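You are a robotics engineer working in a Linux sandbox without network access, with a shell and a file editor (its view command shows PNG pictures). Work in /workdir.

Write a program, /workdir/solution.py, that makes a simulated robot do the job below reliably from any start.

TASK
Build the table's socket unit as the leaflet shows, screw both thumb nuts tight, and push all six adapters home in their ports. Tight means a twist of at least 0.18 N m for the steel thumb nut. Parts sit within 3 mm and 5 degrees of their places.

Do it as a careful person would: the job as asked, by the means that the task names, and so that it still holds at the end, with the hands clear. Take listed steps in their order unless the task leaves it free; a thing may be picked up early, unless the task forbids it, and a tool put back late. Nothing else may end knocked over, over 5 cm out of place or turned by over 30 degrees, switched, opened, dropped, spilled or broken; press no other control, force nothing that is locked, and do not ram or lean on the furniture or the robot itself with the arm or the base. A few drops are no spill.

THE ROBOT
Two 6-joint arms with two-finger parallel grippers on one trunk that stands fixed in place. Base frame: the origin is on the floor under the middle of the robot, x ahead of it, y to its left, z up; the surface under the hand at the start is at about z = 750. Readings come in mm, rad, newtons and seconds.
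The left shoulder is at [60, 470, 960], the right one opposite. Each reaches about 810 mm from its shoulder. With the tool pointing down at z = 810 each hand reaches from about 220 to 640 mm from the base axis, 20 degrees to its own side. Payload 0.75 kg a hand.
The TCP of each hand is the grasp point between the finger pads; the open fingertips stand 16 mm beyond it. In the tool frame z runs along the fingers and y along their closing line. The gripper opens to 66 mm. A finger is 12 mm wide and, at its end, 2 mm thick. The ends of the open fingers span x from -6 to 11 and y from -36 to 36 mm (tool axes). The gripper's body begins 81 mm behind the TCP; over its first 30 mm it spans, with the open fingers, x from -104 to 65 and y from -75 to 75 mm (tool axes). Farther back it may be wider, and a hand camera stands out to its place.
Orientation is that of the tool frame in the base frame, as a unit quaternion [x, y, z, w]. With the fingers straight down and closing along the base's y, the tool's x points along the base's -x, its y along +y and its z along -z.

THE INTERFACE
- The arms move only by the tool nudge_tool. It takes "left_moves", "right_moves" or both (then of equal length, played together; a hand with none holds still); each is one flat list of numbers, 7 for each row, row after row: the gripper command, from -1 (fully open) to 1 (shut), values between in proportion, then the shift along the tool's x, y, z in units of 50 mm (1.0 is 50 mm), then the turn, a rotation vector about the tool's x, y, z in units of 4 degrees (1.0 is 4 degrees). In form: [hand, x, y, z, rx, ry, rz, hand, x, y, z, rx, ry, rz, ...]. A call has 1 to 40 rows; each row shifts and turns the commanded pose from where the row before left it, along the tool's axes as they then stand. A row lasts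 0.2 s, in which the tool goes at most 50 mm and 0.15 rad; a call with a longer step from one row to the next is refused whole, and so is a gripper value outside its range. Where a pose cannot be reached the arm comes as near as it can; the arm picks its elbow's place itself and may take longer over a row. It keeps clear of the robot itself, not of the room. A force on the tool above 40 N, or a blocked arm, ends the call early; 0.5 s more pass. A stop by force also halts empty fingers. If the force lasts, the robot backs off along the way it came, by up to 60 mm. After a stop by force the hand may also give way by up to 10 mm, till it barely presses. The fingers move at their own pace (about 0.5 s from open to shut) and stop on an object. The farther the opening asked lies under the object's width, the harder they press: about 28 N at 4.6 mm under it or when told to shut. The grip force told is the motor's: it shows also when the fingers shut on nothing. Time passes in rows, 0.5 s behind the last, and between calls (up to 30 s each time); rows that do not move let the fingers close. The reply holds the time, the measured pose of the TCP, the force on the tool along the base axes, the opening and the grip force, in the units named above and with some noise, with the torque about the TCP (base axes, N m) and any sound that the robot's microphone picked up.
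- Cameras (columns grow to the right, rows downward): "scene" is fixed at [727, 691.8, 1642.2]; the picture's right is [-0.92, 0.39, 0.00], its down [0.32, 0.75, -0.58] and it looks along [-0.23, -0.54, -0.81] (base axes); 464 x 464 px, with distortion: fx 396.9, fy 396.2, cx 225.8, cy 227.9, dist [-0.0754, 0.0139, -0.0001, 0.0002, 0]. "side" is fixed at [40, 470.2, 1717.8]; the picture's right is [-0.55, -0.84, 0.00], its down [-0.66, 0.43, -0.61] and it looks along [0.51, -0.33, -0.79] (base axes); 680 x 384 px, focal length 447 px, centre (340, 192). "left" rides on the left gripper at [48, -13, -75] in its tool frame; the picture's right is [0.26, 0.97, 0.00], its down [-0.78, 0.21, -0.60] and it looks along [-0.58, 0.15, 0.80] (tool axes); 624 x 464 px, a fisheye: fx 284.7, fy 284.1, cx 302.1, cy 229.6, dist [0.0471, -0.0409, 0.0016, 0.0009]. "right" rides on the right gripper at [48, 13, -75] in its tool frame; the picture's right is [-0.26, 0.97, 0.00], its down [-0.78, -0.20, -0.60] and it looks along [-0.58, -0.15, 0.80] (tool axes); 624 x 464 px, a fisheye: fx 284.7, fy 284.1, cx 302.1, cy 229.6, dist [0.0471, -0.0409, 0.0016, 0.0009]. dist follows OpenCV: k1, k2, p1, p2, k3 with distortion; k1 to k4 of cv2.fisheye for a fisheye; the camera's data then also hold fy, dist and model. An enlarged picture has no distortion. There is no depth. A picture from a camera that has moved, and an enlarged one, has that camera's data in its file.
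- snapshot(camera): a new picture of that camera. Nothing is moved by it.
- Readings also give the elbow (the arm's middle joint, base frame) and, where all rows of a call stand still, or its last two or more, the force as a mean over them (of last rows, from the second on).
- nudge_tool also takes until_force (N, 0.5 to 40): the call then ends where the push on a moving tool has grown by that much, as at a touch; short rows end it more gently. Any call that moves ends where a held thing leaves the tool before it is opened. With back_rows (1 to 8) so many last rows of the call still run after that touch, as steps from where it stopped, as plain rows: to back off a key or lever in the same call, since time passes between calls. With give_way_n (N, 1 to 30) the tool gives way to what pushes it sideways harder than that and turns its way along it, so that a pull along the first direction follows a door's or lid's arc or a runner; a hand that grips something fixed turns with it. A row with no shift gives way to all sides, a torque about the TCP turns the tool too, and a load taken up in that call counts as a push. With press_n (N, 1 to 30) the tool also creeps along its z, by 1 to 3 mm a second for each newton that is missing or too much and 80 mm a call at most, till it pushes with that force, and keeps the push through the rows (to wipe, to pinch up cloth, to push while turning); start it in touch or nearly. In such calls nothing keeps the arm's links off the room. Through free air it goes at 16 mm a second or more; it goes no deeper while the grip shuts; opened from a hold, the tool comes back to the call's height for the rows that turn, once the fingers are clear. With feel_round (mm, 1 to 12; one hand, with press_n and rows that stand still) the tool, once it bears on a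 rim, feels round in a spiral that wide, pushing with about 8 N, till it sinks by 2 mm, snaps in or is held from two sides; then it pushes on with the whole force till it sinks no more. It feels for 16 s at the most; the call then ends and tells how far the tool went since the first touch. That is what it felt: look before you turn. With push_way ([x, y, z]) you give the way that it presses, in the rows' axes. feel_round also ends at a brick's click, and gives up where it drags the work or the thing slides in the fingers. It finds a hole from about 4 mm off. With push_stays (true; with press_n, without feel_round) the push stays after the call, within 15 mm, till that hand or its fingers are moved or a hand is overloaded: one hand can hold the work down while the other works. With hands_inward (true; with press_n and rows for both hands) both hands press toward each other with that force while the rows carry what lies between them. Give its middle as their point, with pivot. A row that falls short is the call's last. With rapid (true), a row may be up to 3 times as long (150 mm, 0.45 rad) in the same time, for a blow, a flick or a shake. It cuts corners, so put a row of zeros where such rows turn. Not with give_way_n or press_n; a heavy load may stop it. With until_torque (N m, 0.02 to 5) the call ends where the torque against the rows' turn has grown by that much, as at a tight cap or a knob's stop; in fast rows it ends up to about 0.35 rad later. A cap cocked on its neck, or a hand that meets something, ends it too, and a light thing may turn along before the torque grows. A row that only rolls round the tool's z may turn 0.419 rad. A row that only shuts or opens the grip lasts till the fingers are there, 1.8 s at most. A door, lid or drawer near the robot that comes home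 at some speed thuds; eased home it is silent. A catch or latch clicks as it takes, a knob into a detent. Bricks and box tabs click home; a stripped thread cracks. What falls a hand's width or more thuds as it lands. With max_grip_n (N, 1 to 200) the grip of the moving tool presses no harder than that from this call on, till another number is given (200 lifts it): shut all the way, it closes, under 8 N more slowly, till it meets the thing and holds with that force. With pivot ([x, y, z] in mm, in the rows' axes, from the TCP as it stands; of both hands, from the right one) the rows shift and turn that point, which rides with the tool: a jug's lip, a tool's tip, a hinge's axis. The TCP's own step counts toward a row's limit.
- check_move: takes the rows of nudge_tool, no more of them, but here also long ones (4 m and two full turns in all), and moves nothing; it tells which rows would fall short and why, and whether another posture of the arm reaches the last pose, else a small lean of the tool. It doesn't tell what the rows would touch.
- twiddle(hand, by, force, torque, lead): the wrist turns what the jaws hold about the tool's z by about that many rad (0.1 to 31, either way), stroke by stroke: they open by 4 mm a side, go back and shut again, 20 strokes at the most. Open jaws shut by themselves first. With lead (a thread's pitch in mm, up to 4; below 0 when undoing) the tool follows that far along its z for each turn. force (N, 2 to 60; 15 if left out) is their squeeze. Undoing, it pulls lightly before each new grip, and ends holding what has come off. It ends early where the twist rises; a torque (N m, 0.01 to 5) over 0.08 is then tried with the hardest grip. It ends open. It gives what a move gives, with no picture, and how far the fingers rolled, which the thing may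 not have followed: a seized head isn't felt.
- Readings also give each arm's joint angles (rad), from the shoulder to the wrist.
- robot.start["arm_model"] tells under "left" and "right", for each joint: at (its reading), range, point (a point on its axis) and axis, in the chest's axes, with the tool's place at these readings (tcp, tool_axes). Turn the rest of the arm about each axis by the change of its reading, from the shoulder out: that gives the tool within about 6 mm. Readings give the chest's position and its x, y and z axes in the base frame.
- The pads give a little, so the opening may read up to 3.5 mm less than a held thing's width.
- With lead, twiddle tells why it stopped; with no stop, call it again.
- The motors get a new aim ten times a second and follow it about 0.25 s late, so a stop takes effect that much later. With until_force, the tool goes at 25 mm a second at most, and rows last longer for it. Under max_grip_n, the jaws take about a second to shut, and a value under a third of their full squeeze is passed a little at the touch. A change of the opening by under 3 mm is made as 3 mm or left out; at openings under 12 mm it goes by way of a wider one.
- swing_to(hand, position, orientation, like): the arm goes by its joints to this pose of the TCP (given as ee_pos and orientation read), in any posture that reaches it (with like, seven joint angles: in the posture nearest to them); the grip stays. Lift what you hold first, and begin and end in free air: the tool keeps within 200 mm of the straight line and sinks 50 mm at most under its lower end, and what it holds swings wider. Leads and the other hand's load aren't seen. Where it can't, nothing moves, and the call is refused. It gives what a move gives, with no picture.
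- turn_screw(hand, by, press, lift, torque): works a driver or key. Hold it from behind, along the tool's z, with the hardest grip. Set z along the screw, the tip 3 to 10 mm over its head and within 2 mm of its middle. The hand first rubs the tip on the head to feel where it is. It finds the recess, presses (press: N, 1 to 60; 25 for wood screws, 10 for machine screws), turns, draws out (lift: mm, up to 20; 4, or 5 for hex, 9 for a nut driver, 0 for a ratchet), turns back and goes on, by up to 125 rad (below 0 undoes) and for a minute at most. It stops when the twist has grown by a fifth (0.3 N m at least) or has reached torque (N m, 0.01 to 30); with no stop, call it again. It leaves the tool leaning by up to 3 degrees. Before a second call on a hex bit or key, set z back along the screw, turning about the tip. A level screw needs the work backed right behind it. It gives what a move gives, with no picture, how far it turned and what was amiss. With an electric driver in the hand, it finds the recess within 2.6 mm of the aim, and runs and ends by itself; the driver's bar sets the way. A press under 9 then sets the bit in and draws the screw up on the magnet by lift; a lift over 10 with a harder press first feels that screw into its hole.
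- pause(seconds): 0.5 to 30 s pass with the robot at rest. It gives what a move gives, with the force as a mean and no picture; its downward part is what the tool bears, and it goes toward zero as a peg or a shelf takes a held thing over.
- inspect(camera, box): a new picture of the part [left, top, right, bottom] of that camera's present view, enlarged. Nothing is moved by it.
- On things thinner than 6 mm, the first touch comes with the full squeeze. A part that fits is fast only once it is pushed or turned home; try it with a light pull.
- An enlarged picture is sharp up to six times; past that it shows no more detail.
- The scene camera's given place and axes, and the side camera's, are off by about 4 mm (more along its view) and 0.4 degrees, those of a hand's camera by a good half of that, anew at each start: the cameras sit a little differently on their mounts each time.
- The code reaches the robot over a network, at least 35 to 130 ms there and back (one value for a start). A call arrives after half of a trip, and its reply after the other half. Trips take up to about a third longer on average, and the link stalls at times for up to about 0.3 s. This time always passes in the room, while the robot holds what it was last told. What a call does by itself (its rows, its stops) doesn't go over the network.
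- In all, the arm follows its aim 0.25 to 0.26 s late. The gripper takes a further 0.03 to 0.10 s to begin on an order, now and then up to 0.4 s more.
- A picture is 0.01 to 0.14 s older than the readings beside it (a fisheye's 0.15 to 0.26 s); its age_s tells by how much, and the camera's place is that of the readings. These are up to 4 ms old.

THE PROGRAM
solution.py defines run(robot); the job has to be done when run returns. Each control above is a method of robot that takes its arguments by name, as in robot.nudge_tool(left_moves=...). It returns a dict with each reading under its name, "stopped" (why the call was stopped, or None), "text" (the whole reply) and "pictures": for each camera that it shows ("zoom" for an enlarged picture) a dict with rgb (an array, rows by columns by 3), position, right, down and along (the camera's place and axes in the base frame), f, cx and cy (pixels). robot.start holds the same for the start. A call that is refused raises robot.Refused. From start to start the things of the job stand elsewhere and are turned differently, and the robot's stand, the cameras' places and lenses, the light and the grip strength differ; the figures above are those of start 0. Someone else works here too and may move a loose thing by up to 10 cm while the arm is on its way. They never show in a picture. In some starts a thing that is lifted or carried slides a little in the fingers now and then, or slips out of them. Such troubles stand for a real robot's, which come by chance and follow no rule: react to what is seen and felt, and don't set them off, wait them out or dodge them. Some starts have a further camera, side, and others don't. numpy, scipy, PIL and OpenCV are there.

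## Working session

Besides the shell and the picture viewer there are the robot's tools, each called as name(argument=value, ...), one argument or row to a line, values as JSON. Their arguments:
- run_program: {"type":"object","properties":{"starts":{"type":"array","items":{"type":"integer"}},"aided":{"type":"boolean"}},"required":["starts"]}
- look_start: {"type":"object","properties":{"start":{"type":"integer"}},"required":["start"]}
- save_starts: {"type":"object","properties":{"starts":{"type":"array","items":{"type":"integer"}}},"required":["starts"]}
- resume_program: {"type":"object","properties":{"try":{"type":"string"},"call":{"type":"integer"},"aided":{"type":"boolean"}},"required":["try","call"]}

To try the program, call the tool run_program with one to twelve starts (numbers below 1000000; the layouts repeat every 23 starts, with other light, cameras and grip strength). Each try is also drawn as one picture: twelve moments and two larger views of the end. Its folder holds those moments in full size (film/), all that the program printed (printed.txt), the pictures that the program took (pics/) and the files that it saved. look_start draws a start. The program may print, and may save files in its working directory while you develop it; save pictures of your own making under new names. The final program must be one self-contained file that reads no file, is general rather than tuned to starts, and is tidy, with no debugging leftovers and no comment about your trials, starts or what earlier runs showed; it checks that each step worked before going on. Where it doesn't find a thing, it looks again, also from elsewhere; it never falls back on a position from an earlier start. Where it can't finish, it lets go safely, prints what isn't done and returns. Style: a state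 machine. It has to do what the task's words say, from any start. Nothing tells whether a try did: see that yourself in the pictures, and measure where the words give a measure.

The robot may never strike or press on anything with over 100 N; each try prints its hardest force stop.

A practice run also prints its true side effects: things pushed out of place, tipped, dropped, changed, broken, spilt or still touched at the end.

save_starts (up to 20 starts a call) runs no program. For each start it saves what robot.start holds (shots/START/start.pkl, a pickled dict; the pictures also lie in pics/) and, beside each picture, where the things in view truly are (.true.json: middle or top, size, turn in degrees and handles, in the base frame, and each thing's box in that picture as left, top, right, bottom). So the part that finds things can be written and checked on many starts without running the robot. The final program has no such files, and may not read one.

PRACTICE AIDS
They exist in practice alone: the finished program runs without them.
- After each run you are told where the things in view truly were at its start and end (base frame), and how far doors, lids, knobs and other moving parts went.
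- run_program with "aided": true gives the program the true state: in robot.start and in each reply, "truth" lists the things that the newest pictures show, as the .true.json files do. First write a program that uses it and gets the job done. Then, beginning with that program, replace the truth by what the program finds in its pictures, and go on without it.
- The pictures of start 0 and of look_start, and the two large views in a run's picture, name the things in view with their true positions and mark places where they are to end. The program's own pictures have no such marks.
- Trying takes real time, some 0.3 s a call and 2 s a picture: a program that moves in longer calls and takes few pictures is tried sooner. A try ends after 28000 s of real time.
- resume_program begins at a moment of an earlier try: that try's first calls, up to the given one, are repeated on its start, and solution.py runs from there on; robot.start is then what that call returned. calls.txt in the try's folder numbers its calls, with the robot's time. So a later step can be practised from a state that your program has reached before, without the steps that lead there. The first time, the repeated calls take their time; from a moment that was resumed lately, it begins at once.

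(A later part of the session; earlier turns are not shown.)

run_program(
  starts=[130,131,132,133,134,135,136,137,138,139,140,141],
)

```text
start 130: the program ran to its end; ended at 1802 s after 1101 calls; force stops 0; side effects: none; picture: runs/041_start130/film.png
truly, at the start (base frame, mm): switch module middle [406.0, 22.0, 772.0], turned 122.0 degrees; mains module middle [420.0, 295.0, 776.0], turned -90.0 degrees; mains module middle [727.0, 247.0, 771.0], turned 139.0 degrees; data module middle [600.0, 310.0, 776.0], turned -90.0 degrees; video module middle [559.0, 142.0, 771.0], turned -91.0 degrees; network module middle [510.0, 300.0, 776.0], turned -90.0 degrees; audio module middle [600.0, 255.0, 776.0], turned -90.0 degrees; socket hood middle [607.0, -64.0, 760.0], turned -90.0 degrees; charger middle [420.0, -212.0, 761.0], turned -96.0 degrees; charger middle [374.0, -119.0, 761.0], turned 21.0 degrees; memory stick middle [500.0, -305.0, 790.0], turned -90.0 degrees; video receiver middle [555.0, -395.0, 795.0], turned -90.0 degrees; network adapter middle [605.0, -395.0, 788.0], turned -90.0 degrees; audio receiver middle [555.0, -305.0, 786.0], turned -90.0 degrees; steel thumb nut middle [665.0, -379.0, 758.0], turned 0.0 degrees; steel thumb nut middle [420.0, -390.0, 766.0], turned -90.0 degrees
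truly, at the end (base frame, mm): switch module middle [514.0, 59.0, 780.0], turned 90.0 degrees; mains module middle [514.0, 20.0, 779.0], turned 90.0 degrees; mains module middle [514.0, -29.0, 779.0], turned 90.0 degrees; data module middle [514.0, -69.0, 779.0], turned -90.0 degrees; video module middle [513.0, -100.0, 779.0], turned -90.0 degrees; network module middle [513.0, -130.0, 779.0], turned -90.0 degrees; audio module middle [513.0, -161.0, 779.0], turned -90.0 degrees; socket hood middle [513.0, -51.0, 783.0], turned -90.0 degrees; charger middle [514.0, 20.0, 812.0], turned 90.0 degrees; charger middle [514.0, -29.0, 812.0], turned 90.0 degrees; memory stick middle [514.0, -69.0, 815.0], turned -90.0 degrees; video receiver middle [513.0, -100.0, 821.0], turned -90.0 degrees; network adapter middle [513.0, -131.0, 814.0], turned -90.0 degrees; audio receiver middle [513.0, -161.0, 811.0], turned -90.0 degrees; steel thumb nut middle [515.0, 92.0, 801.0], turned -97.0 degrees; steel thumb nut middle [513.0, -193.0, 801.0], turned -164.0 degrees

start 131: the program ran to its end; ended at 1589 s after 968 calls; force stops 0; side effects: none; picture: runs/041_start131/film.png
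truly, at the start (base frame, mm): switch module middle [400.0, 418.0, 772.0], turned 44.0 degrees; mains module middle [420.0, 345.0, 776.0], turned -90.0 degrees; mains module middle [736.0, 297.0, 771.0], turned -150.0 degrees; data module middle [600.0, 360.0, 776.0], turned -90.0 degrees; video module middle [383.0, 180.0, 771.0], turned 77.0 degrees; network module middle [394.0, 108.0, 771.0], turned 25.0 degrees; audio module middle [600.0, 305.0, 776.0], turned -90.0 degrees; socket hood middle [615.0, 0.0, 760.0], turned -90.0 degrees; charger middle [486.0, -411.0, 761.0], turned -94.0 degrees; charger middle [738.0, -294.0, 761.0], turned -146.0 degrees; memory stick middle [500.0, -255.0, 790.0], turned -90.0 degrees; video receiver middle [555.0, -345.0, 795.0], turned -90.0 degrees; network adapter middle [605.0, -345.0, 788.0], turned -90.0 degrees; audio receiver middle [555.0, -255.0, 786.0], turned -90.0 degrees; steel thumb nut middle [416.0, -129.0, 758.0], turned -146.0 degrees; steel thumb nut middle [420.0, -340.0, 766.0], turned -90.0 degrees
truly, at the end (base frame, mm): switch module middle [514.0, 112.0, 780.0], turned 90.0 degrees; mains module middle [515.0, 73.0, 779.0], turned 90.0 degrees; mains module middle [515.0, 23.0, 779.0], turned -89.0 degrees; data module middle [515.0, -16.0, 779.0], turned -90.0 degrees; video module middle [515.0, -47.0, 779.0], turned 90.0 degrees; network module middle [516.0, -78.0, 779.0], turned 90.0 degrees; audio module middle [515.0, -109.0, 779.0], turned -90.0 degrees; socket hood middle [515.0, 2.0, 783.0], turned -90.0 degrees; charger middle [515.0, 73.0, 812.0], turned 90.0 degrees; charger middle [515.0, 23.0, 812.0], turned 91.0 degrees; memory stick middle [515.0, -16.0, 815.0], turned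 -90.0 degrees; video receiver middle [515.0, -48.0, 820.0], turned -90.0 degrees; network adapter middle [516.0, -78.0, 814.0], turned -90.0 degrees; audio receiver middle [515.0, -109.0, 811.0], turned -90.0 degrees; steel thumb nut middle [514.0, 144.0, 801.0], turned 167.0 degrees; steel thumb nut middle [515.0, -141.0, 801.0], turned 62.0 degrees

start 132: the program ran to its end; ended at 1572 s after 975 calls; force stops 0; side effects: none; picture: runs/041_start132/film.png
truly, at the start (base frame, mm): switch module middle [568.0, 416.0, 772.0], turned -99.0 degrees; mains module middle [420.0, 345.0, 776.0], turned -90.0 degrees; mains module middle [401.0, 32.0, 771.0], turned -56.0 degrees; data module middle [600.0, 360.0, 776.0], turned -90.0 degrees; video module middle [378.0, 143.0, 771.0], turned 130.0 degrees; network module middle [691.0, 361.0, 771.0], turned 45.0 degrees; audio module middle [600.0, 305.0, 776.0], turned -90.0 degrees; socket hood middle [621.0, 13.0, 760.0], turned -90.0 degrees; charger middle [711.0, -355.0, 761.0], turned -134.0 degrees; charger middle [372.0, -157.0, 761.0], turned -178.0 degrees; memory stick middle [500.0, -255.0, 790.0], turned -90.0 degrees; video receiver middle [555.0, -345.0, 795.0], turned -90.0 degrees; network adapter middle [605.0, -345.0, 788.0], turned -90.0 degrees; audio receiver middle [555.0, -255.0, 786.0], turned -90.0 degrees; steel thumb nut middle [413.0, -66.0, 758.0], turned 113.0 degrees; steel thumb nut middle [420.0, -340.0, 766.0], turned -90.0 degrees
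truly, at the end (base frame, mm): switch module middle [514.0, 109.0, 780.0], turned 90.0 degrees; mains module middle [514.0, 70.0, 779.0], turned 89.0 degrees; mains module middle [513.0, 21.0, 779.0], turned -90.0 degrees; data module middle [513.0, -19.0, 779.0], turned -90.0 degrees; video module middle [513.0, -50.0, 779.0], turned 90.0 degrees; network module middle [513.0, -81.0, 779.0], turned 90.0 degrees; audio module middle [513.0, -111.0, 779.0], turned -90.0 degrees; socket hood middle [513.0, 0.0, 783.0], turned -90.0 degrees; charger middle [514.0, 70.0, 812.0], turned 89.0 degrees; charger middle [513.0, 21.0, 812.0], turned 90.0 degrees; memory stick middle [513.0, -19.0, 815.0], turned -91.0 degrees; video receiver middle [513.0, -49.0, 821.0], turned -91.0 degrees; network adapter middle [513.0, -81.0, 814.0], turned -90.0 degrees; audio receiver middle [513.0, -111.0, 811.0], turned -90.0 degrees; steel thumb nut middle [513.0, -143.0, 801.0], turned -150.0 degrees; steel thumb nut middle [514.0, 141.0, 801.0], turned 127.0 degrees

start 133: the program ran to its end; ended at 1648 s after 991 calls; force stops 0; side effects: none; picture: runs/041_start133/film.png
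truly, at the start (base frame, mm): switch module middle [425.0, 65.0, 772.0], turned 95.0 degrees; mains module middle [420.0, 345.0, 776.0], turned -90.0 degrees; mains module middle [690.0, 260.0, 771.0], turned -92.0 degrees; data module middle [600.0, 360.0, 776.0], turned -90.0 degrees; video module middle [382.0, -46.0, 771.0], turned 110.0 degrees; network module middle [744.0, 385.0, 771.0], turned -172.0 degrees; audio module middle [600.0, 305.0, 776.0], turned -90.0 degrees; socket hood middle [621.0, 30.0, 760.0], turned -89.0 degrees; charger middle [509.0, -414.0, 761.0], turned -91.0 degrees; charger middle [746.0, -339.0, 761.0], turned -66.0 degrees; memory stick middle [500.0, -255.0, 790.0], turned -90.0 degrees; video receiver middle [555.0, -345.0, 795.0], turned -90.0 degrees; network adapter middle [605.0, -345.0, 788.0], turned -90.0 degrees; audio receiver middle [555.0, -255.0, 786.0], turned -90.0 degrees; steel thumb nut middle [391.0, -98.0, 758.0], turned -103.0 degrees; steel thumb nut middle [420.0, -340.0, 766.0], turned -90.0 degrees
truly, at the end (base frame, mm): switch module middle [513.0, 109.0, 780.0], turned 90.0 degrees; mains module middle [513.0, 69.0, 779.0], turned 90.0 degrees; mains module middle [513.0, 21.0, 779.0], turned -90.0 degrees; data module middle [513.0, -19.0, 779.0], turned -90.0 degrees; video module middle [513.0, -50.0, 779.0], turned 90.0 degrees; network module middle [513.0, -81.0, 779.0], turned 90.0 degrees; audio module middle [513.0, -112.0, 779.0], turned -90.0 degrees; socket hood middle [513.0, -1.0, 783.0], turned -90.0 degrees; charger middle [513.0, 70.0, 812.0], turned 90.0 degrees; charger middle [513.0, 20.0, 812.0], turned 90.0 degrees; memory stick middle [513.0, -19.0, 816.0], turned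 -90.0 degrees; video receiver middle [513.0, -50.0, 820.0], turned -90.0 degrees; network adapter middle [513.0, -81.0, 814.0], turned -90.0 degrees; audio receiver middle [513.0, -112.0, 811.0], turned -90.0 degrees; steel thumb nut middle [513.0, 141.0, 801.0], turned -173.0 degrees; steel thumb nut middle [513.0, -144.0, 801.0], turned 153.0 degrees

start 134: the program ran to its end; ended at 1609 s after 967 calls; force stops 0; side effects: none; picture: runs/041_start134/film.png
truly, at the start (base frame, mm): switch module middle [389.0, 161.0, 772.0], turned -97.0 degrees; mains module middle [420.0, 345.0, 776.0], turned -90.0 degrees; mains module middle [696.0, 310.0, 771.0], turned -67.0 degrees; data module middle [600.0, 360.0, 776.0], turned -90.0 degrees; video module middle [568.0, 416.0, 771.0], turned 92.0 degrees; network module middle [510.0, 350.0, 776.0], turned -90.0 degrees; audio module middle [600.0, 305.0, 776.0], turned -90.0 degrees; socket hood middle [615.0, 0.0, 760.0], turned -90.0 degrees; charger middle [689.0, -288.0, 761.0], turned -171.0 degrees; charger middle [390.0, 28.0, 761.0], turned -137.0 degrees; memory stick middle [500.0, -255.0, 790.0], turned -90.0 degrees; video receiver middle [555.0, -345.0, 795.0], turned -90.0 degrees; network adapter middle [605.0, -345.0, 788.0], turned -90.0 degrees; audio receiver middle [555.0, -255.0, 786.0], turned -90.0 degrees; steel thumb nut middle [700.0, -405.0, 758.0], turned 155.0 degrees; steel thumb nut middle [420.0, -340.0, 766.0], turned -90.0 degrees
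truly, at the end (base frame, mm): switch module middle [514.0, 110.0, 780.0], turned 90.0 degrees; mains module middle [514.0, 70.0, 779.0], turned 90.0 degrees; mains module middle [514.0, 21.0, 779.0], turned -90.0 degrees; data module middle [514.0, -19.0, 779.0], turned -90.0 degrees; video module middle [514.0, -50.0, 779.0], turned 90.0 degrees; network module middle [514.0, -80.0, 779.0], turned -90.0 degrees; audio module middle [514.0, -111.0, 779.0], turned -90.0 degrees; socket hood middle [513.0, 0.0, 783.0], turned -90.0 degrees; charger middle [514.0, 70.0, 812.0], turned 90.0 degrees; charger middle [514.0, 21.0, 812.0], turned 90.0 degrees; memory stick middle [514.0, -19.0, 815.0], turned -90.0 degrees; video receiver middle [514.0, -50.0, 820.0], turned -90.0 degrees; network adapter middle [514.0, -80.0, 813.0], turned -91.0 degrees; audio receiver middle [514.0, -111.0, 811.0], turned -90.0 degrees; steel thumb nut middle [515.0, 141.0, 801.0], turned 30.0 degrees; steel thumb nut middle [514.0, -143.0, 801.0], turned -81.0 degrees

start 135: the program ran to its end; ended at 2173 s after 1314 calls; force stops 0; side effects: none; picture: runs/041_start135/film.png
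truly, at the start (base frame, mm): switch module middle [600.0, 200.0, 777.0], turned -90.0 degrees; mains module middle [420.0, 295.0, 776.0], turned -90.0 degrees; mains module middle [540.0, 364.0, 771.0], turned -89.0 degrees; data module middle [600.0, 310.0, 776.0], turned -90.0 degrees; video module middle [401.0, 63.0, 771.0], turned -8.0 degrees; network module middle [744.0, 211.0, 771.0], turned 104.0 degrees; audio module middle [600.0, 255.0, 776.0], turned -90.0 degrees; socket hood middle [625.0, -51.0, 760.0], turned -88.0 degrees; charger middle [398.0, -300.0, 769.0], turned -165.0 degrees; charger middle [383.0, -449.0, 765.0], turned -178.0 degrees; memory stick middle [503.0, -301.0, 790.0], turned -91.0 degrees; video receiver middle [557.0, -392.0, 795.0], turned -91.0 degrees; network adapter middle [607.0, -393.0, 788.0], turned -91.0 degrees; audio receiver middle [558.0, -302.0, 786.0], turned -91.0 degrees; steel thumb nut middle [423.0, -205.0, 758.0], turned -128.0 degrees; steel thumb nut middle [422.0, -385.0, 766.0], turned -91.0 degrees
truly, at the end (base frame, mm): switch module middle [521.0, 61.0, 780.0], turned -91.0 degrees; mains module middle [520.0, 22.0, 779.0], turned 89.0 degrees; mains module middle [519.0, -27.0, 779.0], turned -91.0 degrees; data module middle [519.0, -67.0, 779.0], turned -91.0 degrees; video module middle [518.0, -98.0, 779.0], turned 89.0 degrees; network module middle [517.0, -129.0, 779.0], turned 89.0 degrees; audio module middle [516.0, -160.0, 779.0], turned -91.0 degrees; socket hood middle [519.0, -50.0, 783.0], turned -91.0 degrees; charger middle [520.0, 22.0, 812.0], turned 89.0 degrees; charger middle [519.0, -27.0, 812.0], turned 89.0 degrees; memory stick middle [519.0, -67.0, 815.0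], turned -91.0 degrees; video receiver middle [518.0, -98.0, 820.0], turned -92.0 degrees; network adapter middle [517.0, -129.0, 813.0], turned -91.0 degrees; audio receiver middle [516.0, -160.0, 811.0], turned -92.0 degrees; steel thumb nut middle [522.0, 93.0, 801.0], turned -68.0 degrees; steel thumb nut middle [516.0, -191.0, 801.0], turned 27.0 degrees

start 136: the program ran to its end; ended at 1660 s after 989 calls; force stops 0; side effects: none; picture: runs/041_start136/film.png
truly, at the start (base frame, mm): switch module middle [600.0, 250.0, 777.0], turned -90.0 degrees; mains module middle [420.0, 345.0, 776.0], turned -90.0 degrees; mains module middle [384.0, 158.0, 771.0], turned 94.0 degrees; data module middle [600.0, 360.0, 776.0], turned -90.0 degrees; video module middle [381.0, -85.0, 771.0], turned -104.0 degrees; network module middle [688.0, 309.0, 771.0], turned -95.0 degrees; audio module middle [600.0, 305.0, 776.0], turned -90.0 degrees; socket hood middle [613.0, 5.0, 760.0], turned -89.0 degrees; charger middle [540.0, -441.0, 761.0], turned -128.0 degrees; charger middle [719.0, -350.0, 761.0], turned -2.0 degrees; memory stick middle [500.0, -255.0, 790.0], turned -90.0 degrees; video receiver middle [555.0, -345.0, 795.0], turned -90.0 degrees; network adapter middle [605.0, -345.0, 788.0], turned -90.0 degrees; audio receiver middle [555.0, -255.0, 786.0], turned -90.0 degrees; steel thumb nut middle [384.0, -414.0, 758.0], turned -71.0 degrees; steel thumb nut middle [420.0, -340.0, 766.0], turned -90.0 degrees
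truly, at the end (base frame, mm): switch module middle [515.0, 111.0, 780.0], turned -90.0 degrees; mains module middle [515.0, 71.0, 779.0], turned 90.0 degrees; mains module middle [515.0, 23.0, 779.0], turned -90.0 degrees; data module middle [515.0, -17.0, 779.0], turned -90.0 degrees; video module middle [515.0, -48.0, 779.0], turned -90.0 degrees; network module middle [515.0, -79.0, 779.0], turned -90.0 degrees; audio module middle [515.0, -110.0, 779.0], turned -90.0 degrees; socket hood middle [514.0, 1.0, 783.0], turned -90.0 degrees; charger middle [515.0, 71.0, 812.0], turned 90.0 degrees; charger middle [515.0, 23.0, 812.0], turned 90.0 degrees; memory stick middle [515.0, -17.0, 815.0], turned -90.0 degrees; video receiver middle [515.0, -48.0, 820.0], turned -90.0 degrees; network adapter middle [515.0, -79.0, 814.0], turned -90.0 degrees; audio receiver middle [515.0, -110.0, 811.0], turned -90.0 degrees; steel thumb nut middle [515.0, 143.0, 801.0], turned -170.0 degrees; steel thumb nut middle [515.0, -142.0, 801.0], turned -110.0 degrees

start 137: the program ran to its end; ended at 1624 s after 990 calls; force stops 0; side effects: none; picture: runs/041_start137/film.png
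truly, at the start (base frame, mm): switch module middle [749.0, 297.0, 772.0], turned 180.0 degrees; mains module middle [420.0, 345.0, 776.0], turned -90.0 degrees; mains module middle [510.0, 255.0, 776.0], turned -90.0 degrees; data module middle [600.0, 360.0, 776.0], turned -90.0 degrees; video module middle [443.0, 414.0, 771.0], turned -105.0 degrees; network module middle [629.0, 424.0, 771.0], turned 36.0 degrees; audio module middle [600.0, 305.0, 776.0], turned -90.0 degrees; socket hood middle [615.0, 0.0, 760.0], turned -90.0 degrees; charger middle [373.0, -393.0, 766.0], turned -178.0 degrees; charger middle [394.0, -160.0, 761.0], turned 87.0 degrees; memory stick middle [500.0, -255.0, 790.0], turned -90.0 degrees; video receiver middle [555.0, -345.0, 795.0], turned -90.0 degrees; network adapter middle [605.0, -345.0, 788.0], turned -90.0 degrees; audio receiver middle [555.0, -255.0, 786.0], turned -90.0 degrees; steel thumb nut middle [373.0, -66.0, 758.0], turned 13.0 degrees; steel thumb nut middle [420.0, -340.0, 766.0], turned -90.0 degrees
truly, at the end (base frame, mm): switch module middle [515.0, 110.0, 780.0], turned 90.0 degrees; mains module middle [515.0, 70.0, 779.0], turned 90.0 degrees; mains module middle [514.0, 21.0, 779.0], turned -90.0 degrees; data module middle [514.0, -18.0, 779.0], turned -90.0 degrees; video module middle [514.0, -50.0, 779.0], turned 90.0 degrees; network module middle [514.0, -80.0, 779.0], turned -90.0 degrees; audio module middle [514.0, -111.0, 779.0], turned -90.0 degrees; socket hood middle [514.0, 0.0, 783.0], turned -90.0 degrees; charger middle [515.0, 70.0, 812.0], turned 90.0 degrees; charger middle [514.0, 21.0, 812.0], turned 90.0 degrees; memory stick middle [514.0, -19.0, 816.0], turned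 -90.0 degrees; video receiver middle [514.0, -50.0, 821.0], turned -90.0 degrees; network adapter middle [514.0, -81.0, 814.0], turned -90.0 degrees; audio receiver middle [514.0, -111.0, 811.0], turned -90.0 degrees; steel thumb nut middle [514.0, -143.0, 801.0], turned 79.0 degrees; steel thumb nut middle [515.0, 141.0, 801.0], turned 156.0 degrees

start 138: the program ran to its end; ended at 1538 s after 948 calls; force stops 0; side effects: none; picture: runs/041_start138/film.png
truly, at the start (base frame, mm): switch module middle [385.0, 196.0, 772.0], turned -82.0 degrees; mains module middle [420.0, 395.0, 776.0], turned -90.0 degrees; mains module middle [707.0, 337.0, 771.0], turned 57.0 degrees; data module middle [600.0, 410.0, 776.0], turned -90.0 degrees; video module middle [380.0, 91.0, 771.0], turned -82.0 degrees; network module middle [786.0, 457.0, 771.0], turned 148.0 degrees; audio module middle [600.0, 355.0, 776.0], turned -90.0 degrees; socket hood middle [610.0, 58.0, 760.0], turned -88.0 degrees; charger middle [693.0, -234.0, 761.0], turned -162.0 degrees; charger middle [708.0, -343.0, 761.0], turned 84.0 degrees; memory stick middle [500.0, -205.0, 790.0], turned -90.0 degrees; video receiver middle [555.0, -295.0, 795.0], turned -90.0 degrees; network adapter middle [605.0, -295.0, 788.0], turned -90.0 degrees; audio receiver middle [555.0, -205.0, 786.0], turned -90.0 degrees; steel thumb nut middle [456.0, -369.0, 758.0], turned 175.0 degrees; steel thumb nut middle [420.0, -290.0, 766.0], turned -90.0 degrees
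truly, at the end (base frame, mm): switch module middle [516.0, 161.0, 780.0], turned 90.0 degrees; mains module middle [517.0, 121.0, 779.0], turned 90.0 degrees; mains module middle [517.0, 73.0, 779.0], turned 90.0 degrees; data module middle [517.0, 33.0, 779.0], turned -90.0 degrees; video module middle [517.0, 2.0, 779.0], turned -90.0 degrees; network module middle [517.0, -29.0, 779.0], turned 90.0 degrees; audio module middle [517.0, -60.0, 779.0], turned -90.0 degrees; socket hood middle [516.0, 51.0, 783.0], turned -90.0 degrees; charger middle [517.0, 122.0, 812.0], turned 90.0 degrees; charger middle [517.0, 72.0, 812.0], turned 90.0 degrees; memory stick middle [517.0, 32.0, 815.0], turned -90.0 degrees; video receiver middle [517.0, 2.0, 821.0], turned -90.0 degrees; network adapter middle [517.0, -29.0, 814.0], turned -89.0 degrees; audio receiver middle [517.0, -60.0, 811.0], turned -90.0 degrees; steel thumb nut middle [516.0, 193.0, 801.0], turned 58.0 degrees; steel thumb nut middle [518.0, -92.0, 801.0], turned 29.0 degrees

start 139: the program ran to its end; ended at 578 s after 361 calls; force stops 0; side effects: none; picture: runs/041_start139/film.png
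truly, at the start (base frame, mm): switch module middle [680.0, 240.0, 772.0], turned 35.0 degrees; mains module middle [420.0, 245.0, 776.0], turned -90.0 degrees; mains module middle [574.0, 324.0, 771.0], turned -91.0 degrees; data module middle [600.0, 260.0, 776.0], turned -90.0 degrees; video module middle [702.0, 161.0, 771.0], turned 110.0 degrees; network module middle [746.0, 251.0, 771.0], turned 48.0 degrees; audio module middle [600.0, 205.0, 776.0], turned -90.0 degrees; socket hood middle [616.0, -76.0, 760.0], turned -89.0 degrees; charger middle [378.0, -133.0, 761.0], turned -69.0 degrees; charger middle [367.0, -481.0, 765.0], turned 9.0 degrees; memory stick middle [500.0, -355.0, 790.0], turned -90.0 degrees; video receiver middle [555.0, -445.0, 795.0], turned -90.0 degrees; network adapter middle [605.0, -445.0, 788.0], turned -90.0 degrees; audio receiver middle [555.0, -355.0, 786.0], turned -90.0 degrees; steel thumb nut middle [583.0, -527.0, 758.0], turned -127.0 degrees; steel thumb nut middle [420.0, -440.0, 766.0], turned -90.0 degrees
truly, at the end (base frame, mm): switch module middle [515.0, 10.0, 780.0], turned 90.0 degrees; mains module middle [515.0, -30.0, 779.0], turned -90.0 degrees; mains module middle [515.0, -78.0, 779.0], turned -90.0 degrees; data module middle [515.0, -118.0, 779.0], turned -90.0 degrees; video module middle [777.0, 151.0, 771.0], turned 111.0 degrees; network module middle [746.0, 251.0, 771.0], turned 48.0 degrees; audio module middle [600.0, 205.0, 776.0], turned -90.0 degrees; socket hood middle [616.0, -76.0, 760.0], turned -89.0 degrees; charger middle [378.0, -133.0, 761.0], turned -69.0 degrees; charger middle [367.0, -481.0, 765.0], turned 9.0 degrees; memory stick middle [500.0, -355.0, 790.0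], turned -90.0 degrees; video receiver middle [555.0, -445.0, 795.0], turned -90.0 degrees; network adapter middle [605.0, -445.0, 788.0], turned -90.0 degrees; audio receiver middle [555.0, -355.0, 786.0], turned -90.0 degrees; steel thumb nut middle [583.0, -527.0, 758.0], turned -127.0 degrees; steel thumb nut middle [420.0, -440.0, 766.0], turned -90.0 degrees

start 140: the program ran to its end; ended at 2068 s after 1017 calls; force stops 0; side effects: none; picture: runs/041_start140/film.png
truly, at the start (base frame, mm): switch module middle [751.0, 377.0, 772.0], turned -169.0 degrees; mains module middle [420.0, 445.0, 776.0], turned -90.0 degrees; mains module middle [510.0, 355.0, 776.0], turned -90.0 degrees; data module middle [600.0, 460.0, 776.0], turned -90.0 degrees; video module middle [383.0, 207.0, 771.0], turned -134.0 degrees; network module middle [722.0, 457.0, 771.0], turned -62.0 degrees; audio module middle [600.0, 405.0, 776.0], turned -90.0 degrees; socket hood middle [613.0, 101.0, 760.0], turned -88.0 degrees; charger middle [411.0, -196.0, 769.0], turned 119.0 degrees; charger middle [378.0, 33.0, 761.0], turned 60.0 degrees; memory stick middle [483.0, -167.0, 790.0], turned -88.0 degrees; video receiver middle [542.0, -254.0, 795.0], turned -88.0 degrees; network adapter middle [592.0, -252.0, 788.0], turned -88.0 degrees; audio receiver middle [538.0, -164.0, 786.0], turned -88.0 degrees; steel thumb nut middle [454.0, -317.0, 763.0], turned 6.0 degrees; steel thumb nut middle [407.0, -255.0, 766.0], turned -88.0 degrees
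truly, at the end (base frame, mm): switch module middle [513.0, 210.0, 780.0], turned 90.0 degrees; mains module middle [513.0, 170.0, 779.0], turned 90.0 degrees; mains module middle [513.0, 121.0, 779.0], turned -90.0 degrees; data module middle [513.0, 82.0, 779.0], turned -90.0 degrees; video module middle [513.0, 51.0, 779.0], turned 90.0 degrees; network module middle [514.0, 20.0, 779.0], turned -90.0 degrees; audio module middle [514.0, -11.0, 779.0], turned -90.0 degrees; socket hood middle [513.0, 99.0, 783.0], turned -90.0 degrees; charger middle [513.0, 170.0, 812.0], turned 90.0 degrees; charger middle [513.0, 121.0, 812.0], turned 90.0 degrees; memory stick middle [513.0, 84.0, 816.0], turned -91.0 degrees; video receiver middle [501.0, 73.0, 810.0], turned 168.0 degrees; network adapter middle [592.0, -252.0, 788.0], turned -87.0 degrees; audio receiver middle [538.0, -165.0, 786.0], turned -87.0 degrees; steel thumb nut middle [513.0, 242.0, 801.0], turned -68.0 degrees; steel thumb nut middle [514.0, -42.0, 801.0], turned 13.0 degrees

start 141: the program ran to its end; ended at 1563 s after 952 calls; force stops 0; side effects: none; picture: runs/041_start141/film.png
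truly, at the start (base frame, mm): switch module middle [689.0, 311.0, 772.0], turned -43.0 degrees; mains module middle [420.0, 345.0, 776.0], turned -90.0 degrees; mains module middle [756.0, 264.0, 771.0], turned 98.0 degrees; data module middle [600.0, 360.0, 776.0], turned -90.0 degrees; video module middle [687.0, 417.0, 771.0], turned -165.0 degrees; network module middle [389.0, 79.0, 771.0], turned 11.0 degrees; audio module middle [600.0, 305.0, 776.0], turned -90.0 degrees; socket hood middle [612.0, -12.0, 760.0], turned -88.0 degrees; charger middle [729.0, -301.0, 761.0], turned -171.0 degrees; charger middle [393.0, -160.0, 761.0], turned -177.0 degrees; memory stick middle [504.0, -258.0, 790.0], turned -91.0 degrees; video receiver middle [558.0, -349.0, 795.0], turned -91.0 degrees; network adapter middle [608.0, -350.0, 788.0], turned -91.0 degrees; audio receiver middle [559.0, -259.0, 786.0], turned -91.0 degrees; steel thumb nut middle [420.0, -94.0, 758.0], turned -42.0 degrees; steel thumb nut middle [423.0, -342.0, 766.0], turned -91.0 degrees
truly, at the end (base frame, mm): switch module middle [512.0, 111.0, 780.0], turned -90.0 degrees; mains module middle [513.0, 72.0, 779.0], turned 90.0 degrees; mains module middle [513.0, 23.0, 779.0], turned 90.0 degrees; data module middle [513.0, -17.0, 779.0], turned -90.0 degrees; video module middle [513.0, -48.0, 779.0], turned 90.0 degrees; network module middle [513.0, -79.0, 779.0], turned 90.0 degrees; audio module middle [513.0, -110.0, 779.0], turned -90.0 degrees; socket hood middle [512.0, 2.0, 783.0], turned -90.0 degrees; charger middle [513.0, 72.0, 812.0], turned 90.0 degrees; charger middle [513.0, 23.0, 812.0], turned 90.0 degrees; memory stick middle [513.0, -17.0, 815.0], turned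 -90.0 degrees; video receiver middle [513.0, -48.0, 820.0], turned -90.0 degrees; network adapter middle [513.0, -79.0, 814.0], turned -90.0 degrees; audio receiver middle [513.0, -110.0, 811.0], turned -90.0 degrees; steel thumb nut middle [513.0, -142.0, 801.0], turned -169.0 degrees; steel thumb nut middle [513.0, 143.0, 801.0], turned -24.0 degrees
```

```bash
cd /workdir && tail -30 runs/041_start139/printed.txt; echo; tail -30 runs/041_start140/printed.txt; cat dev/lg.py
```

```text
"lg.py RUN [t0 [t1]] [-pattern to drop] [+pattern to keep only]"
import sys,re,glob
a=sys.argv[2:]; nums=[float(x) for x in a if re.fullmatch(r'[\d.]+',x)]+[0,1e9][len([x for x in a if re.fullmatch(r'[\d.]+',x)]):]
drop=[x[1:] for x in a if x[0]=='-']; only=[x[1:] for x in a if x[0]=='+']
for f in sorted(glob.glob(f'/workdir/runs/{sys.argv[1]}*/log.txt')):
    print('==',f.split('/')[-2]); t=0
    for l in open(f):
        m=re.match(r'\s*(\d+\.\d) ',l); t=float(m.group(1)) if m else t
        if not nums[0]<=t<=nums[1] or re.search(r'! \w+ stops so far[^|]*$',l) or any(re.search(d,l) for d in drop): continue
        if only and not any(re.search(o,l) for o in only): continue
        l=re.sub(r'stops so far[^|]*\|','',l); l=re.sub(r'TRUE [a-z ]+','T',l); l=re.sub(r'(\d)\.0\b',r'\1',l); l=re.sub(r'(\d)\.(?=[ \]])',r'\1',l); l=re.sub(r'(\.\d)\d+',r'\1',l) if 'sup' not in l else re.sub(r'(?<!sup \d)(\.\d)\d+',r'\1',l)
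        l=re.sub(r'nudge_tool the \w+ tool went since the first touch:','went',l); l=re.sub(r'stopped in row \d+ \(\w+ hand\):','stop:',l); l=re.sub(r'-0(?=[ \]])','0',l)
        print(re.sub(r'\s+',' ',l).replace('[ ','[').replace(' ]',']').replace(', ',' ').strip()[:150])
```

View /workdir/runs/041_start139/film.png

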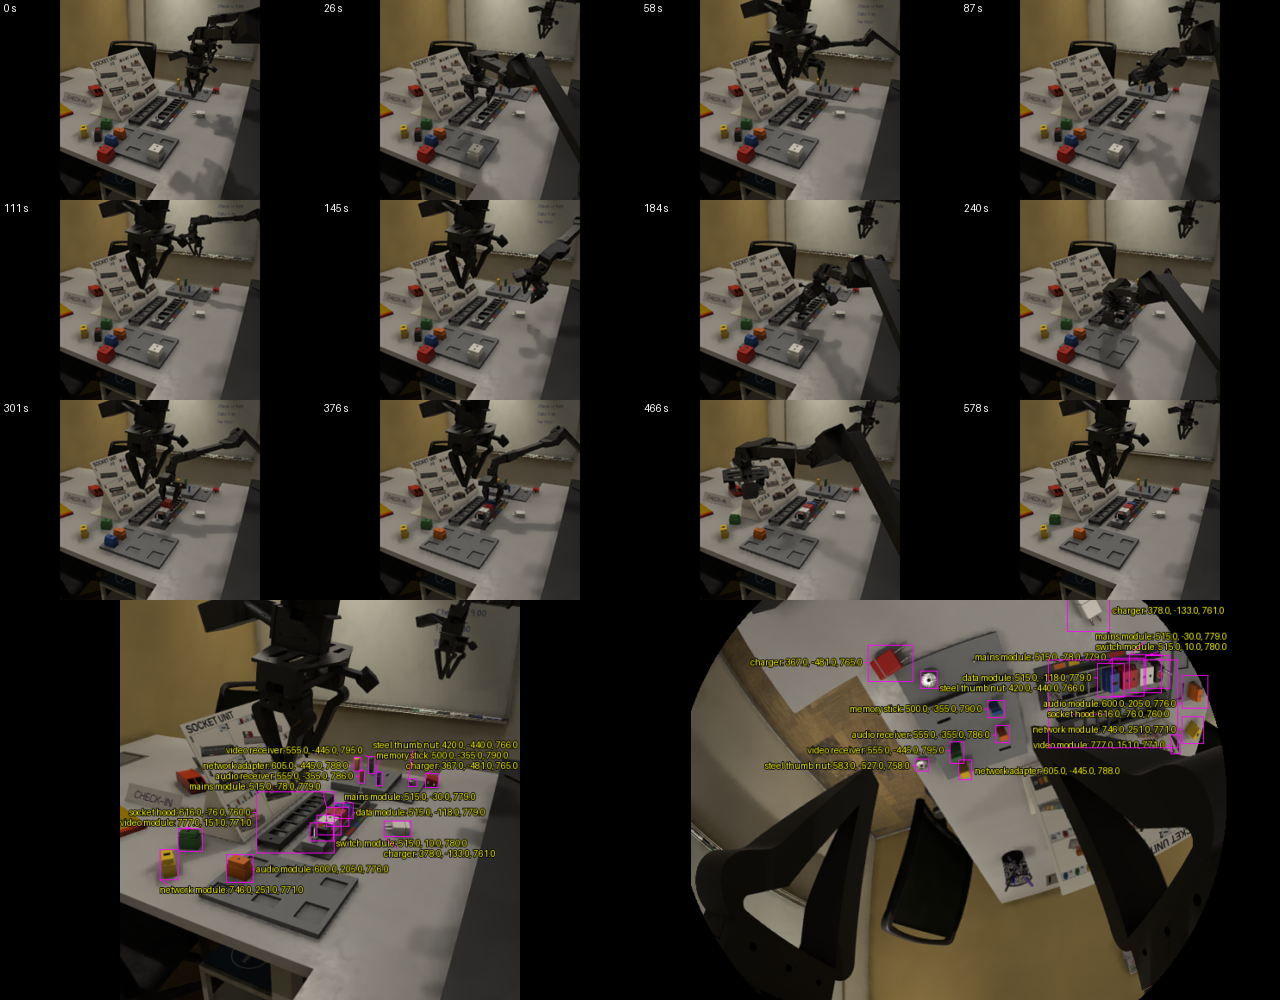

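```bash
cd /workdir && python3 dev/lg.py 041_start139 420 600 | tail -50; python3 dev/lg.py 041_start140 1250 2100 | cut -c1-170 | head -120
```

```text
546 #152 green module sup 0.61 n 97 moved [2.5 -18.4 -3.7] [-30.4 -11.5 111.3]
546 #152 askew sup 0.74 n 118 at [793 148 755] tilt 11
546 identify green [789.8 150.1] -> ['green module' array([779. 154. 771]) 0 '']
546 TROUBLE no way was found to handle the green module
546 [344] RECOVER green module
546 [344] FIND green module
551.8 #154 green module sup 0.92 n 128 moved [-2.3 -0.8 0.5] [0.3 -0.1 110.7]
551.8 identify green [788.2 148.3] -> ['green module' array([778. 155. 772]) 0 '']
551.8 view left [636 242 1042] missing []
554.5 near green module
554.5 #155 green module sup 0.82 n 132 moved [-1.6 -1.5 0.0] [0.3 -0.2 110.7]
554.5 #155 green module sup 0.64 n 116 moved [21.0 -16.2 -11.4] [-1 -0.7 -69.6]
554.5 #155 green module sup 0.73 n 137 moved [5.1 -9.7 -8.7] [-14.1 9.9 -66.4]
554.5 identify green [787.2 148.1] -> ['green module' array([780. 154. 771]) 0 '']
554.5 TROUBLE no way was found to handle the green module
554.5 [349] RECOVER green module
554.5 [349] FIND green module
559.9 #157 green module sup 0.88 n 132 moved [-1.8 0.2 -0.1] [0.5 -0.3 110.7]
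559.9 #157 green module sup 0.52 n 130 moved [-5.7 -18.3 20.1] [58.3 84 84.5]
559.9 #157 askew sup 0.60 n 128 at [783 147 754] tilt 169
559.9 #157 green module sup 0.64 n 134 moved [13.4 -27.1 -6.8] [-47 -8.1 113.2]
559.9 #157 askew sup 0.73 n 130 at [790 142 760] tilt 27
559.9 identify green [787.0 144.3] -> ['green module' array([778. 156. 771]) 1 '']
559.9 view left [656 285 1025] missing []
563.4 near green module
563.4 #158 green module sup 0.84 n 134 moved [-1.1 -2.1 0.3] [0.3 -0.4 110.6]
563.4 #158 green module sup 0.67 n 117 moved [21.7 -16.8 -11.4] [-0.9 -0.6 -69.7]
563.4 #158 green module sup 0.62 n 106 moved [8.9 -11.6 14.5] [71.9 118.8 -8.4]
563.4 #158 askew sup 0.72 n 91 at [785 144 764] tilt 147
563.4 identify green [787.3 149.1] -> ['green module' array([780. 155. 771]) 0 '']
563.4 TROUBLE no way was found to handle the green module
563.4 [354] RECOVER green module
563.4 [354] FIND green module
569 #160 green module sup 0.95 n 121 moved [-3.8 -1.1 0.7] [0.4 -0.1 110.5]
569 identify green [791.6 147.1] -> ['green module' array([778. 155. 772]) 0 '']
569 view left [613 260 1028] missing []
571.8 near green module
571.8 #161 green module sup 0.86 n 132 moved [-1 -1.6 0.5] [0.3 -0.2 110.6]
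571.8 #161 green module sup 0.56 n 126 moved [-3.9 -20.8 19.3] [58.9 84 84.3]
571.8 #161 askew sup 0.80 n 103 at [792 147 748] tilt 173
571.8 #161 green module sup 0.62 n 127 moved [-8.8 -11.7 4.7] [-14.9 -11 108.1]
571.8 #161 askew sup 0.70 n 118 at [792 149 759] tilt 15
571.8 identify green [788.5 150.8] -> ['green module' array([780. 154. 772]) 0 '']
571.8 TROUBLE no way was found to handle the green module
571.8 [359] GIVE_UP green module
571.8 [359] FINISH green module
577.9 [361] REPORT green module
Not done: green module yellow module orange module grey hood right nut left nut white plug red plug blue plug green plug yellow plug orange plug. The 
577.9 [361] stop end
real 851 s
== 041_start140
1251.4 shut 24.3 33.4
1252.7 stroke 1 err [-1.2 0.1 -2.2] lag 1.9 tw 22 w 24.3 F [2 -1 5]
1254 stroke 1 err [-1.2 0.1 -2.2] lag 2.2 tw 27 w 24.3 F [-1 0 5]
1255.2 stroke 1 err [-1.3 0.2 -2.3] lag 2.7 tw 44 w 24.3 F [1 -1 7]
1255.2 PULL 34 friction 1
1260.2 shut 24.3 33
1261.4 stroke 1 err [1.4 0.5 1.3] lag 1.4 tw 22 w 24.3 F [1 -1 8]
1262.6 stroke 1 err [1.3 0.5 1.2] lag 2.3 tw 31 w 24.3 F [0 -1 8]
1262.6 PULL 25 friction 1
1267.6 [705] CHECK left nut
1267.6 #167 housing [0 0 0.2] r[0 -0.0 0]
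1267.6 #168 height -0.8
1267.6 [707] TAKE white plug right w42 5L>5L to [260 -43]
1279.2 #169 white plug sup 0.88 n 220 moved [-0.3 -1.3 -0.1] [-0.2 -0.5 1.4]
1281.9 crept [0.2 -1 -0.8] [-0.1 -0.1 0]
1284.4 crept [1.3 0.8 0.4] [-0.1 0.1 0.1]
1285.9 shut 41 33.1
1288.8 #170 load sup 0.91 n 189 change [1.2 -0.7 0.2] r[0.1 2.6 1.2] w 41
1288.8 [718] LAY_DOWN white plug right w42 90L>8L to [260 -43]
1294.1 #171 load sup 0.91 n 191 change [0 0 0.2] r[0.2 -0.9 -0.1] w 41
1298 press 4 at [259 -44 761] F [-2 -5 14]
1303 [726] TAKE white plug left w36 40H>50L to [512 170]
1310.9 #172 white plug sup 0.92 n 204 moved [1.7 1.3 0.0] [0.1 -0.6 -1]
1315.3 crept [-0.6 1.3 1.5] [0.2 -0.1 -0.4]
1316.3 shut 35 32.7
1319.2 #173 load sup 0.94 n 179 change [0.6 0.1 0.3] r[0.6 -0.5 0.1] w 35
1319.2 [736] INSERT white plug left w36 50L>50L to [512 170]
1325.2 #174 load sup 0.89 n 204 change [0 0 -0.3] r[-0.1 -0.8 -0.0] w 35
1327.9 crept [-0.2 0.3 -0.6] [-0.2 0.1 0.1] at [512 170 831]
1327.9 #175 load sup 0.90 n 177 change [0.1 -0.1 -0.2] r[-0.1 0.0 0.0] w 35
1327.9 #176 housing [0 0.1 0] r[0 0.0 -0.0]
1327.9 seat rel [0.1 0.6 31.4] r[0.1 0.0 0.1]
1329.5 crept [-0.4 0.1 -0.7] [-0.3 0.3 0.1] rel [0 0.6 27.2] r[0.2 0.2 0.0]
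1330.5 crept [0.5 0.5 -0.2] [-0.1 0 0.2] rel [0.4 -0.5 24.8] r[0.0 0.1 0.2]
1331.6 crept [0.3 0.6 -0.5] [-0.1 0.1 0.1] rel [0.5 -0.3 21.5] r[0.0 0.1 0.1]
1333 crept [-0.8 -0.8 -0.9] [0.3 -0.2 -0.5] rel [-0.7 0.8 17.1] r[-0.1 -0.2 -0.5]
1334.8 press 3 rel [-0.4 0.6 15.3] r[-0.1 -0.1 -0.3] F [1 1 5]
1336.7 press 6 rel [-0.3 1.2 13.6] r[0.1 -0.1 -0.2] F [4 -3 6]
1338.5 press 10 rel [0.2 1.7 6.3] r[0.0 0.0 -0.2] F [7 -6 8]
1340.4 ! nudge_tool heard: snap
1340.4 press 10 rel [0.1 1.8 0.8] r[-0.0 0.0 -0.3] F [1 0 13]
1342.4 press 15 rel [0 1.3 -0.7] r[-0.1 -0.2 -0.4] F [-1 -1 21]
1342.4 #177 load sup 0.96 n 164 change [-0.3 0.3 0.3] r[-0.2 -1.4 -0.4] w 35
1342.4 #178 housing [0 0.1 0] r[-0.0 -0.0 -0.0]
1342.4 seat rel [0.4 0.9 -0.6] r[-1.5 -0.0 0]
1348.2 [757] CHECK white plug
1348.2 #179 housing [0.2 -0.1 0] r[-0.0 -0.0 -0.0]
1348.2 #180 white plug sup 0.97 n 136 moved [0.0 0.0 0] [0 0 0]
1348.2 #180 height -0.1
1348.2 [759] TAKE red plug left w42 4L>5L to [310 82]
1359.4 #181 red plug sup 0.88 n 222 moved [0.1 -1.0 1.1] [0 0.4 -0.1]
1363.5 crept [-0.3 0.9 0.5] [0 0 0]
1365.1 shut 42.2 33.2
1368 #182 load sup 0.90 n 202 change [-0.2 -0.2 -0.6] r[-2.1 0.7 4.9] w 42.2
1368 [768] LAY_DOWN red plug left w42 88L>6L to [310 82]
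1375.6 #183 load sup 0.92 n 202 change [0 0 0] r[0.1 -0.0 -0.1] w 41.8
1379.7 press 4 at [309 83 761] F [-5 7 17]
1384.7 [776] TAKE red plug left w36 40H>50L to [512 121]
1389.7 #184 red plug sup 0.91 n 200 moved [-1.1 -0.1 -0.6] [0.6 0.4 -0.7]
1394 crept [0.7 0.3 -0.5] [0.3 -0.1 0.2]
1395.1 shut 35 33.3
1398 #185 load sup 0.74 n 203 change [-0.2 0.1 3.1] r[0.9 3.1 0.1] w 35
1398 [785] INSERT red plug left w36 53L>53L to [512 121]
1404.2 #186 load sup 0.91 n 173 change [1.1 0.1 -3.2] r[0.1 -3.2 -0.0] w 35
1406.9 crept [0.4 1.4 -2.2] [0 -0.1 0.3] at [513 122 830]
1406.9 #187 load sup 0.87 n 173 change [0 0 -0.1] r[0.2 -0.0 0.1] w 35
1406.9 #188 housing None
1406.9 seat rel [1.4 -0.4 29.8] r[-0.1 0.0 -0.0]
1408.4 crept [-0.5 -1 -0.7] [0.1 0 0] rel [-0.9 0.6 27.3] r[0.0 -0.0 0.0]
1409.5 crept [0.7 0.5 -0.4] [-0.1 0.2 0.2] rel [0.4 -0.5 24.5] r[0.2 0.1 0.1]
1410.5 crept [-0.4 1.4 -0.4] [0.1 0.1 0] rel [1.5 0.5 21.6] r[0.1 -0.0 -0.0]
1411.8 crept [-0.2 -0.9 0.1] [-0.1 0.1 -0.4] rel [-1.1 0.3 18.1] r[0.1 0.1 -0.3]
1413.7 press 3 rel [0.4 0.2 14.1] r[0.1 0.0 -0.1] F [1 -2 5]
1415.5 press 10 rel [0.4 0.6 6.2] r[0.2 0.0 -0.1] F [5 -5 10]
1417.3 press 10 rel [0 0.5 3.7] r[-0.2 -0.2 -0.4] F [1 -3 15]
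1419.2 ! nudge_tool heard: snap
1419.2 press 10 rel [0 0.6 -0.1] r[-0.1 0.0 -0.1] F [3 -3 12]
1421 press 15 rel [0 0.6 -0.5] r[-0.2 0.1 -0.2] F [-3 4 19]
1421 #189 load sup 0.90 n 136 change [0.1 0 -0.1] r[-0.5 -0.1 -0.0] w 35
1421 #190 housing [-0.1 0 0] r[-0.0 0.0 -0.0]
1421 seat rel [-0.5 0.5 -0.5] r[-0.3 -0.1 0.2]
1426.4 [806] CHECK red plug
1426.4 #191 housing [0 0.1 0.2] r[0.0 -0.0 -0.0]
1426.4 #192 red plug sup 0.91 n 138 moved [-0.0 0.0 0.0] [0 0 0.1]
1426.4 #192 height -0.2
1426.4 [808] TAKE blue plug right w9 55L>55L to [512 81]
1435.7 #193 blue plug sup 0.81 n 67 moved [-1.0 5.1 0.1] [0.1 0 -2]
1440 crept [-0.6 -1.9 0.6] [0 0.1 -0.4]
1441.1 shut 8 33.3
1444 #194 load sup 0.63 n 78 change [1.5 -0.8 -3.4] r[-0.1 1.7 0.8] w 8
1444 [818] INSERT blue plug right w9 57L>57L to [512 81]
1447.2 #195 load sup 0.66 n 79 change [0.2 0 -0.3] r[0.2 -0.3 -0.1] w 8
1450.6 crept [0.4 -1 0.2] [0 -0.2 -0.5] at [513 80 822]
1450.6 #196 load sup 0.63 n 79 change [0 0.1 0] r[-0.1 -0.0 -0.1] w 8
1450.6 #197 housing [0 -0.2 0] r[-0.0 0 0.0]
1450.6 seat rel [-1 -1 22.2] r[-0.2 -0.0 -0.3]
1452.2 crept [0.3 -1 -2.2] [-0.2 0.5 -0.5] rel [-1.1 -0.1 15.8] r[0.5 0.2 -0.4]
1453 crept [0 -1.2 -2.1] [-0.3 0.6 -0.4] rel [-1.4 0.3 12.9] r[0.5 0.3 -0.3]
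1453.9 crept [-0.2 0.3 -1] [0.1 0.2 0.3] rel [0.3 0.3 11] r[0.2 -0.1 0.2]
1455.1 crept [0.1 -0.1 -0.4] [0.3 -0.2 0.3] rel [0.1 -0.2 7.6] r[-0.1 -0.2 0.2]
1457 press 3 rel [0.2 -0.3 5.6] r[-0.1 -0.4 0.0] F [13 11 4]
1458.8 press 6 rel [0.4 -0.3 5.2] r[-0.3 -0.4 -0.0] F [16 14 7]
1460.7 press 9 rel [0.3 0 5.1] r[-0.4 -0.2 0.1] F [-6 -4 12]
1468.2 ! went [1.1 0.2 -6.3] | heard: snap | stop: it sank and bears again or is held from tw
1468.2 feel rel [0.3 -0.5 -1.1] r[0.8 0.1 -0.9] F [1 2 11]
1470.9 press 10 rel [0.5 -0.8 -1.3] r[0.0 -0.5 -0.2] F [13 10 11]
1470.9 #198 load sup 0.50 n 77 change [0 0.1 -0.7] r[0.3 -1.7 -0.2] w 8
1470.9 #199 load sup 0.51 n 79 change [-0.2 -0.1 0.5] r[-0.1 0.6 0.0] w 8
1470.9 #200 housing None
1470.9 seat rel [1 -0.7 -1.1] r[-0.1 -1.6 -0.2]
1477.2 [841] CHECK blue plug
1477.2 #201 housing [0.1 0 0] r[0 -0.0 0.0]
1477.2 #202 blue plug sup 0.65 n 79 moved [1.0 4.6 -0.6] [1.8 -0.5 -1.7]
1477.2 #202 height -0.2
1477.2 [843] TAKE green plug right w11 45L>45L to [512 50]
1481.9 #203 green plug sup 0.78 n 85 moved [0.8 15.3 -3.9] [-0.1 -0.1 0]
1486.2 crept [-1 0.1 -1] [0.1 0.2 -0.1]
1487.3 shut 9.9 32.6
1490.3 #204 load sup 0.68 n 102 change [6.5 -1.4 -8.7] r[3.7 6.4 4.5] w 9.9
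```

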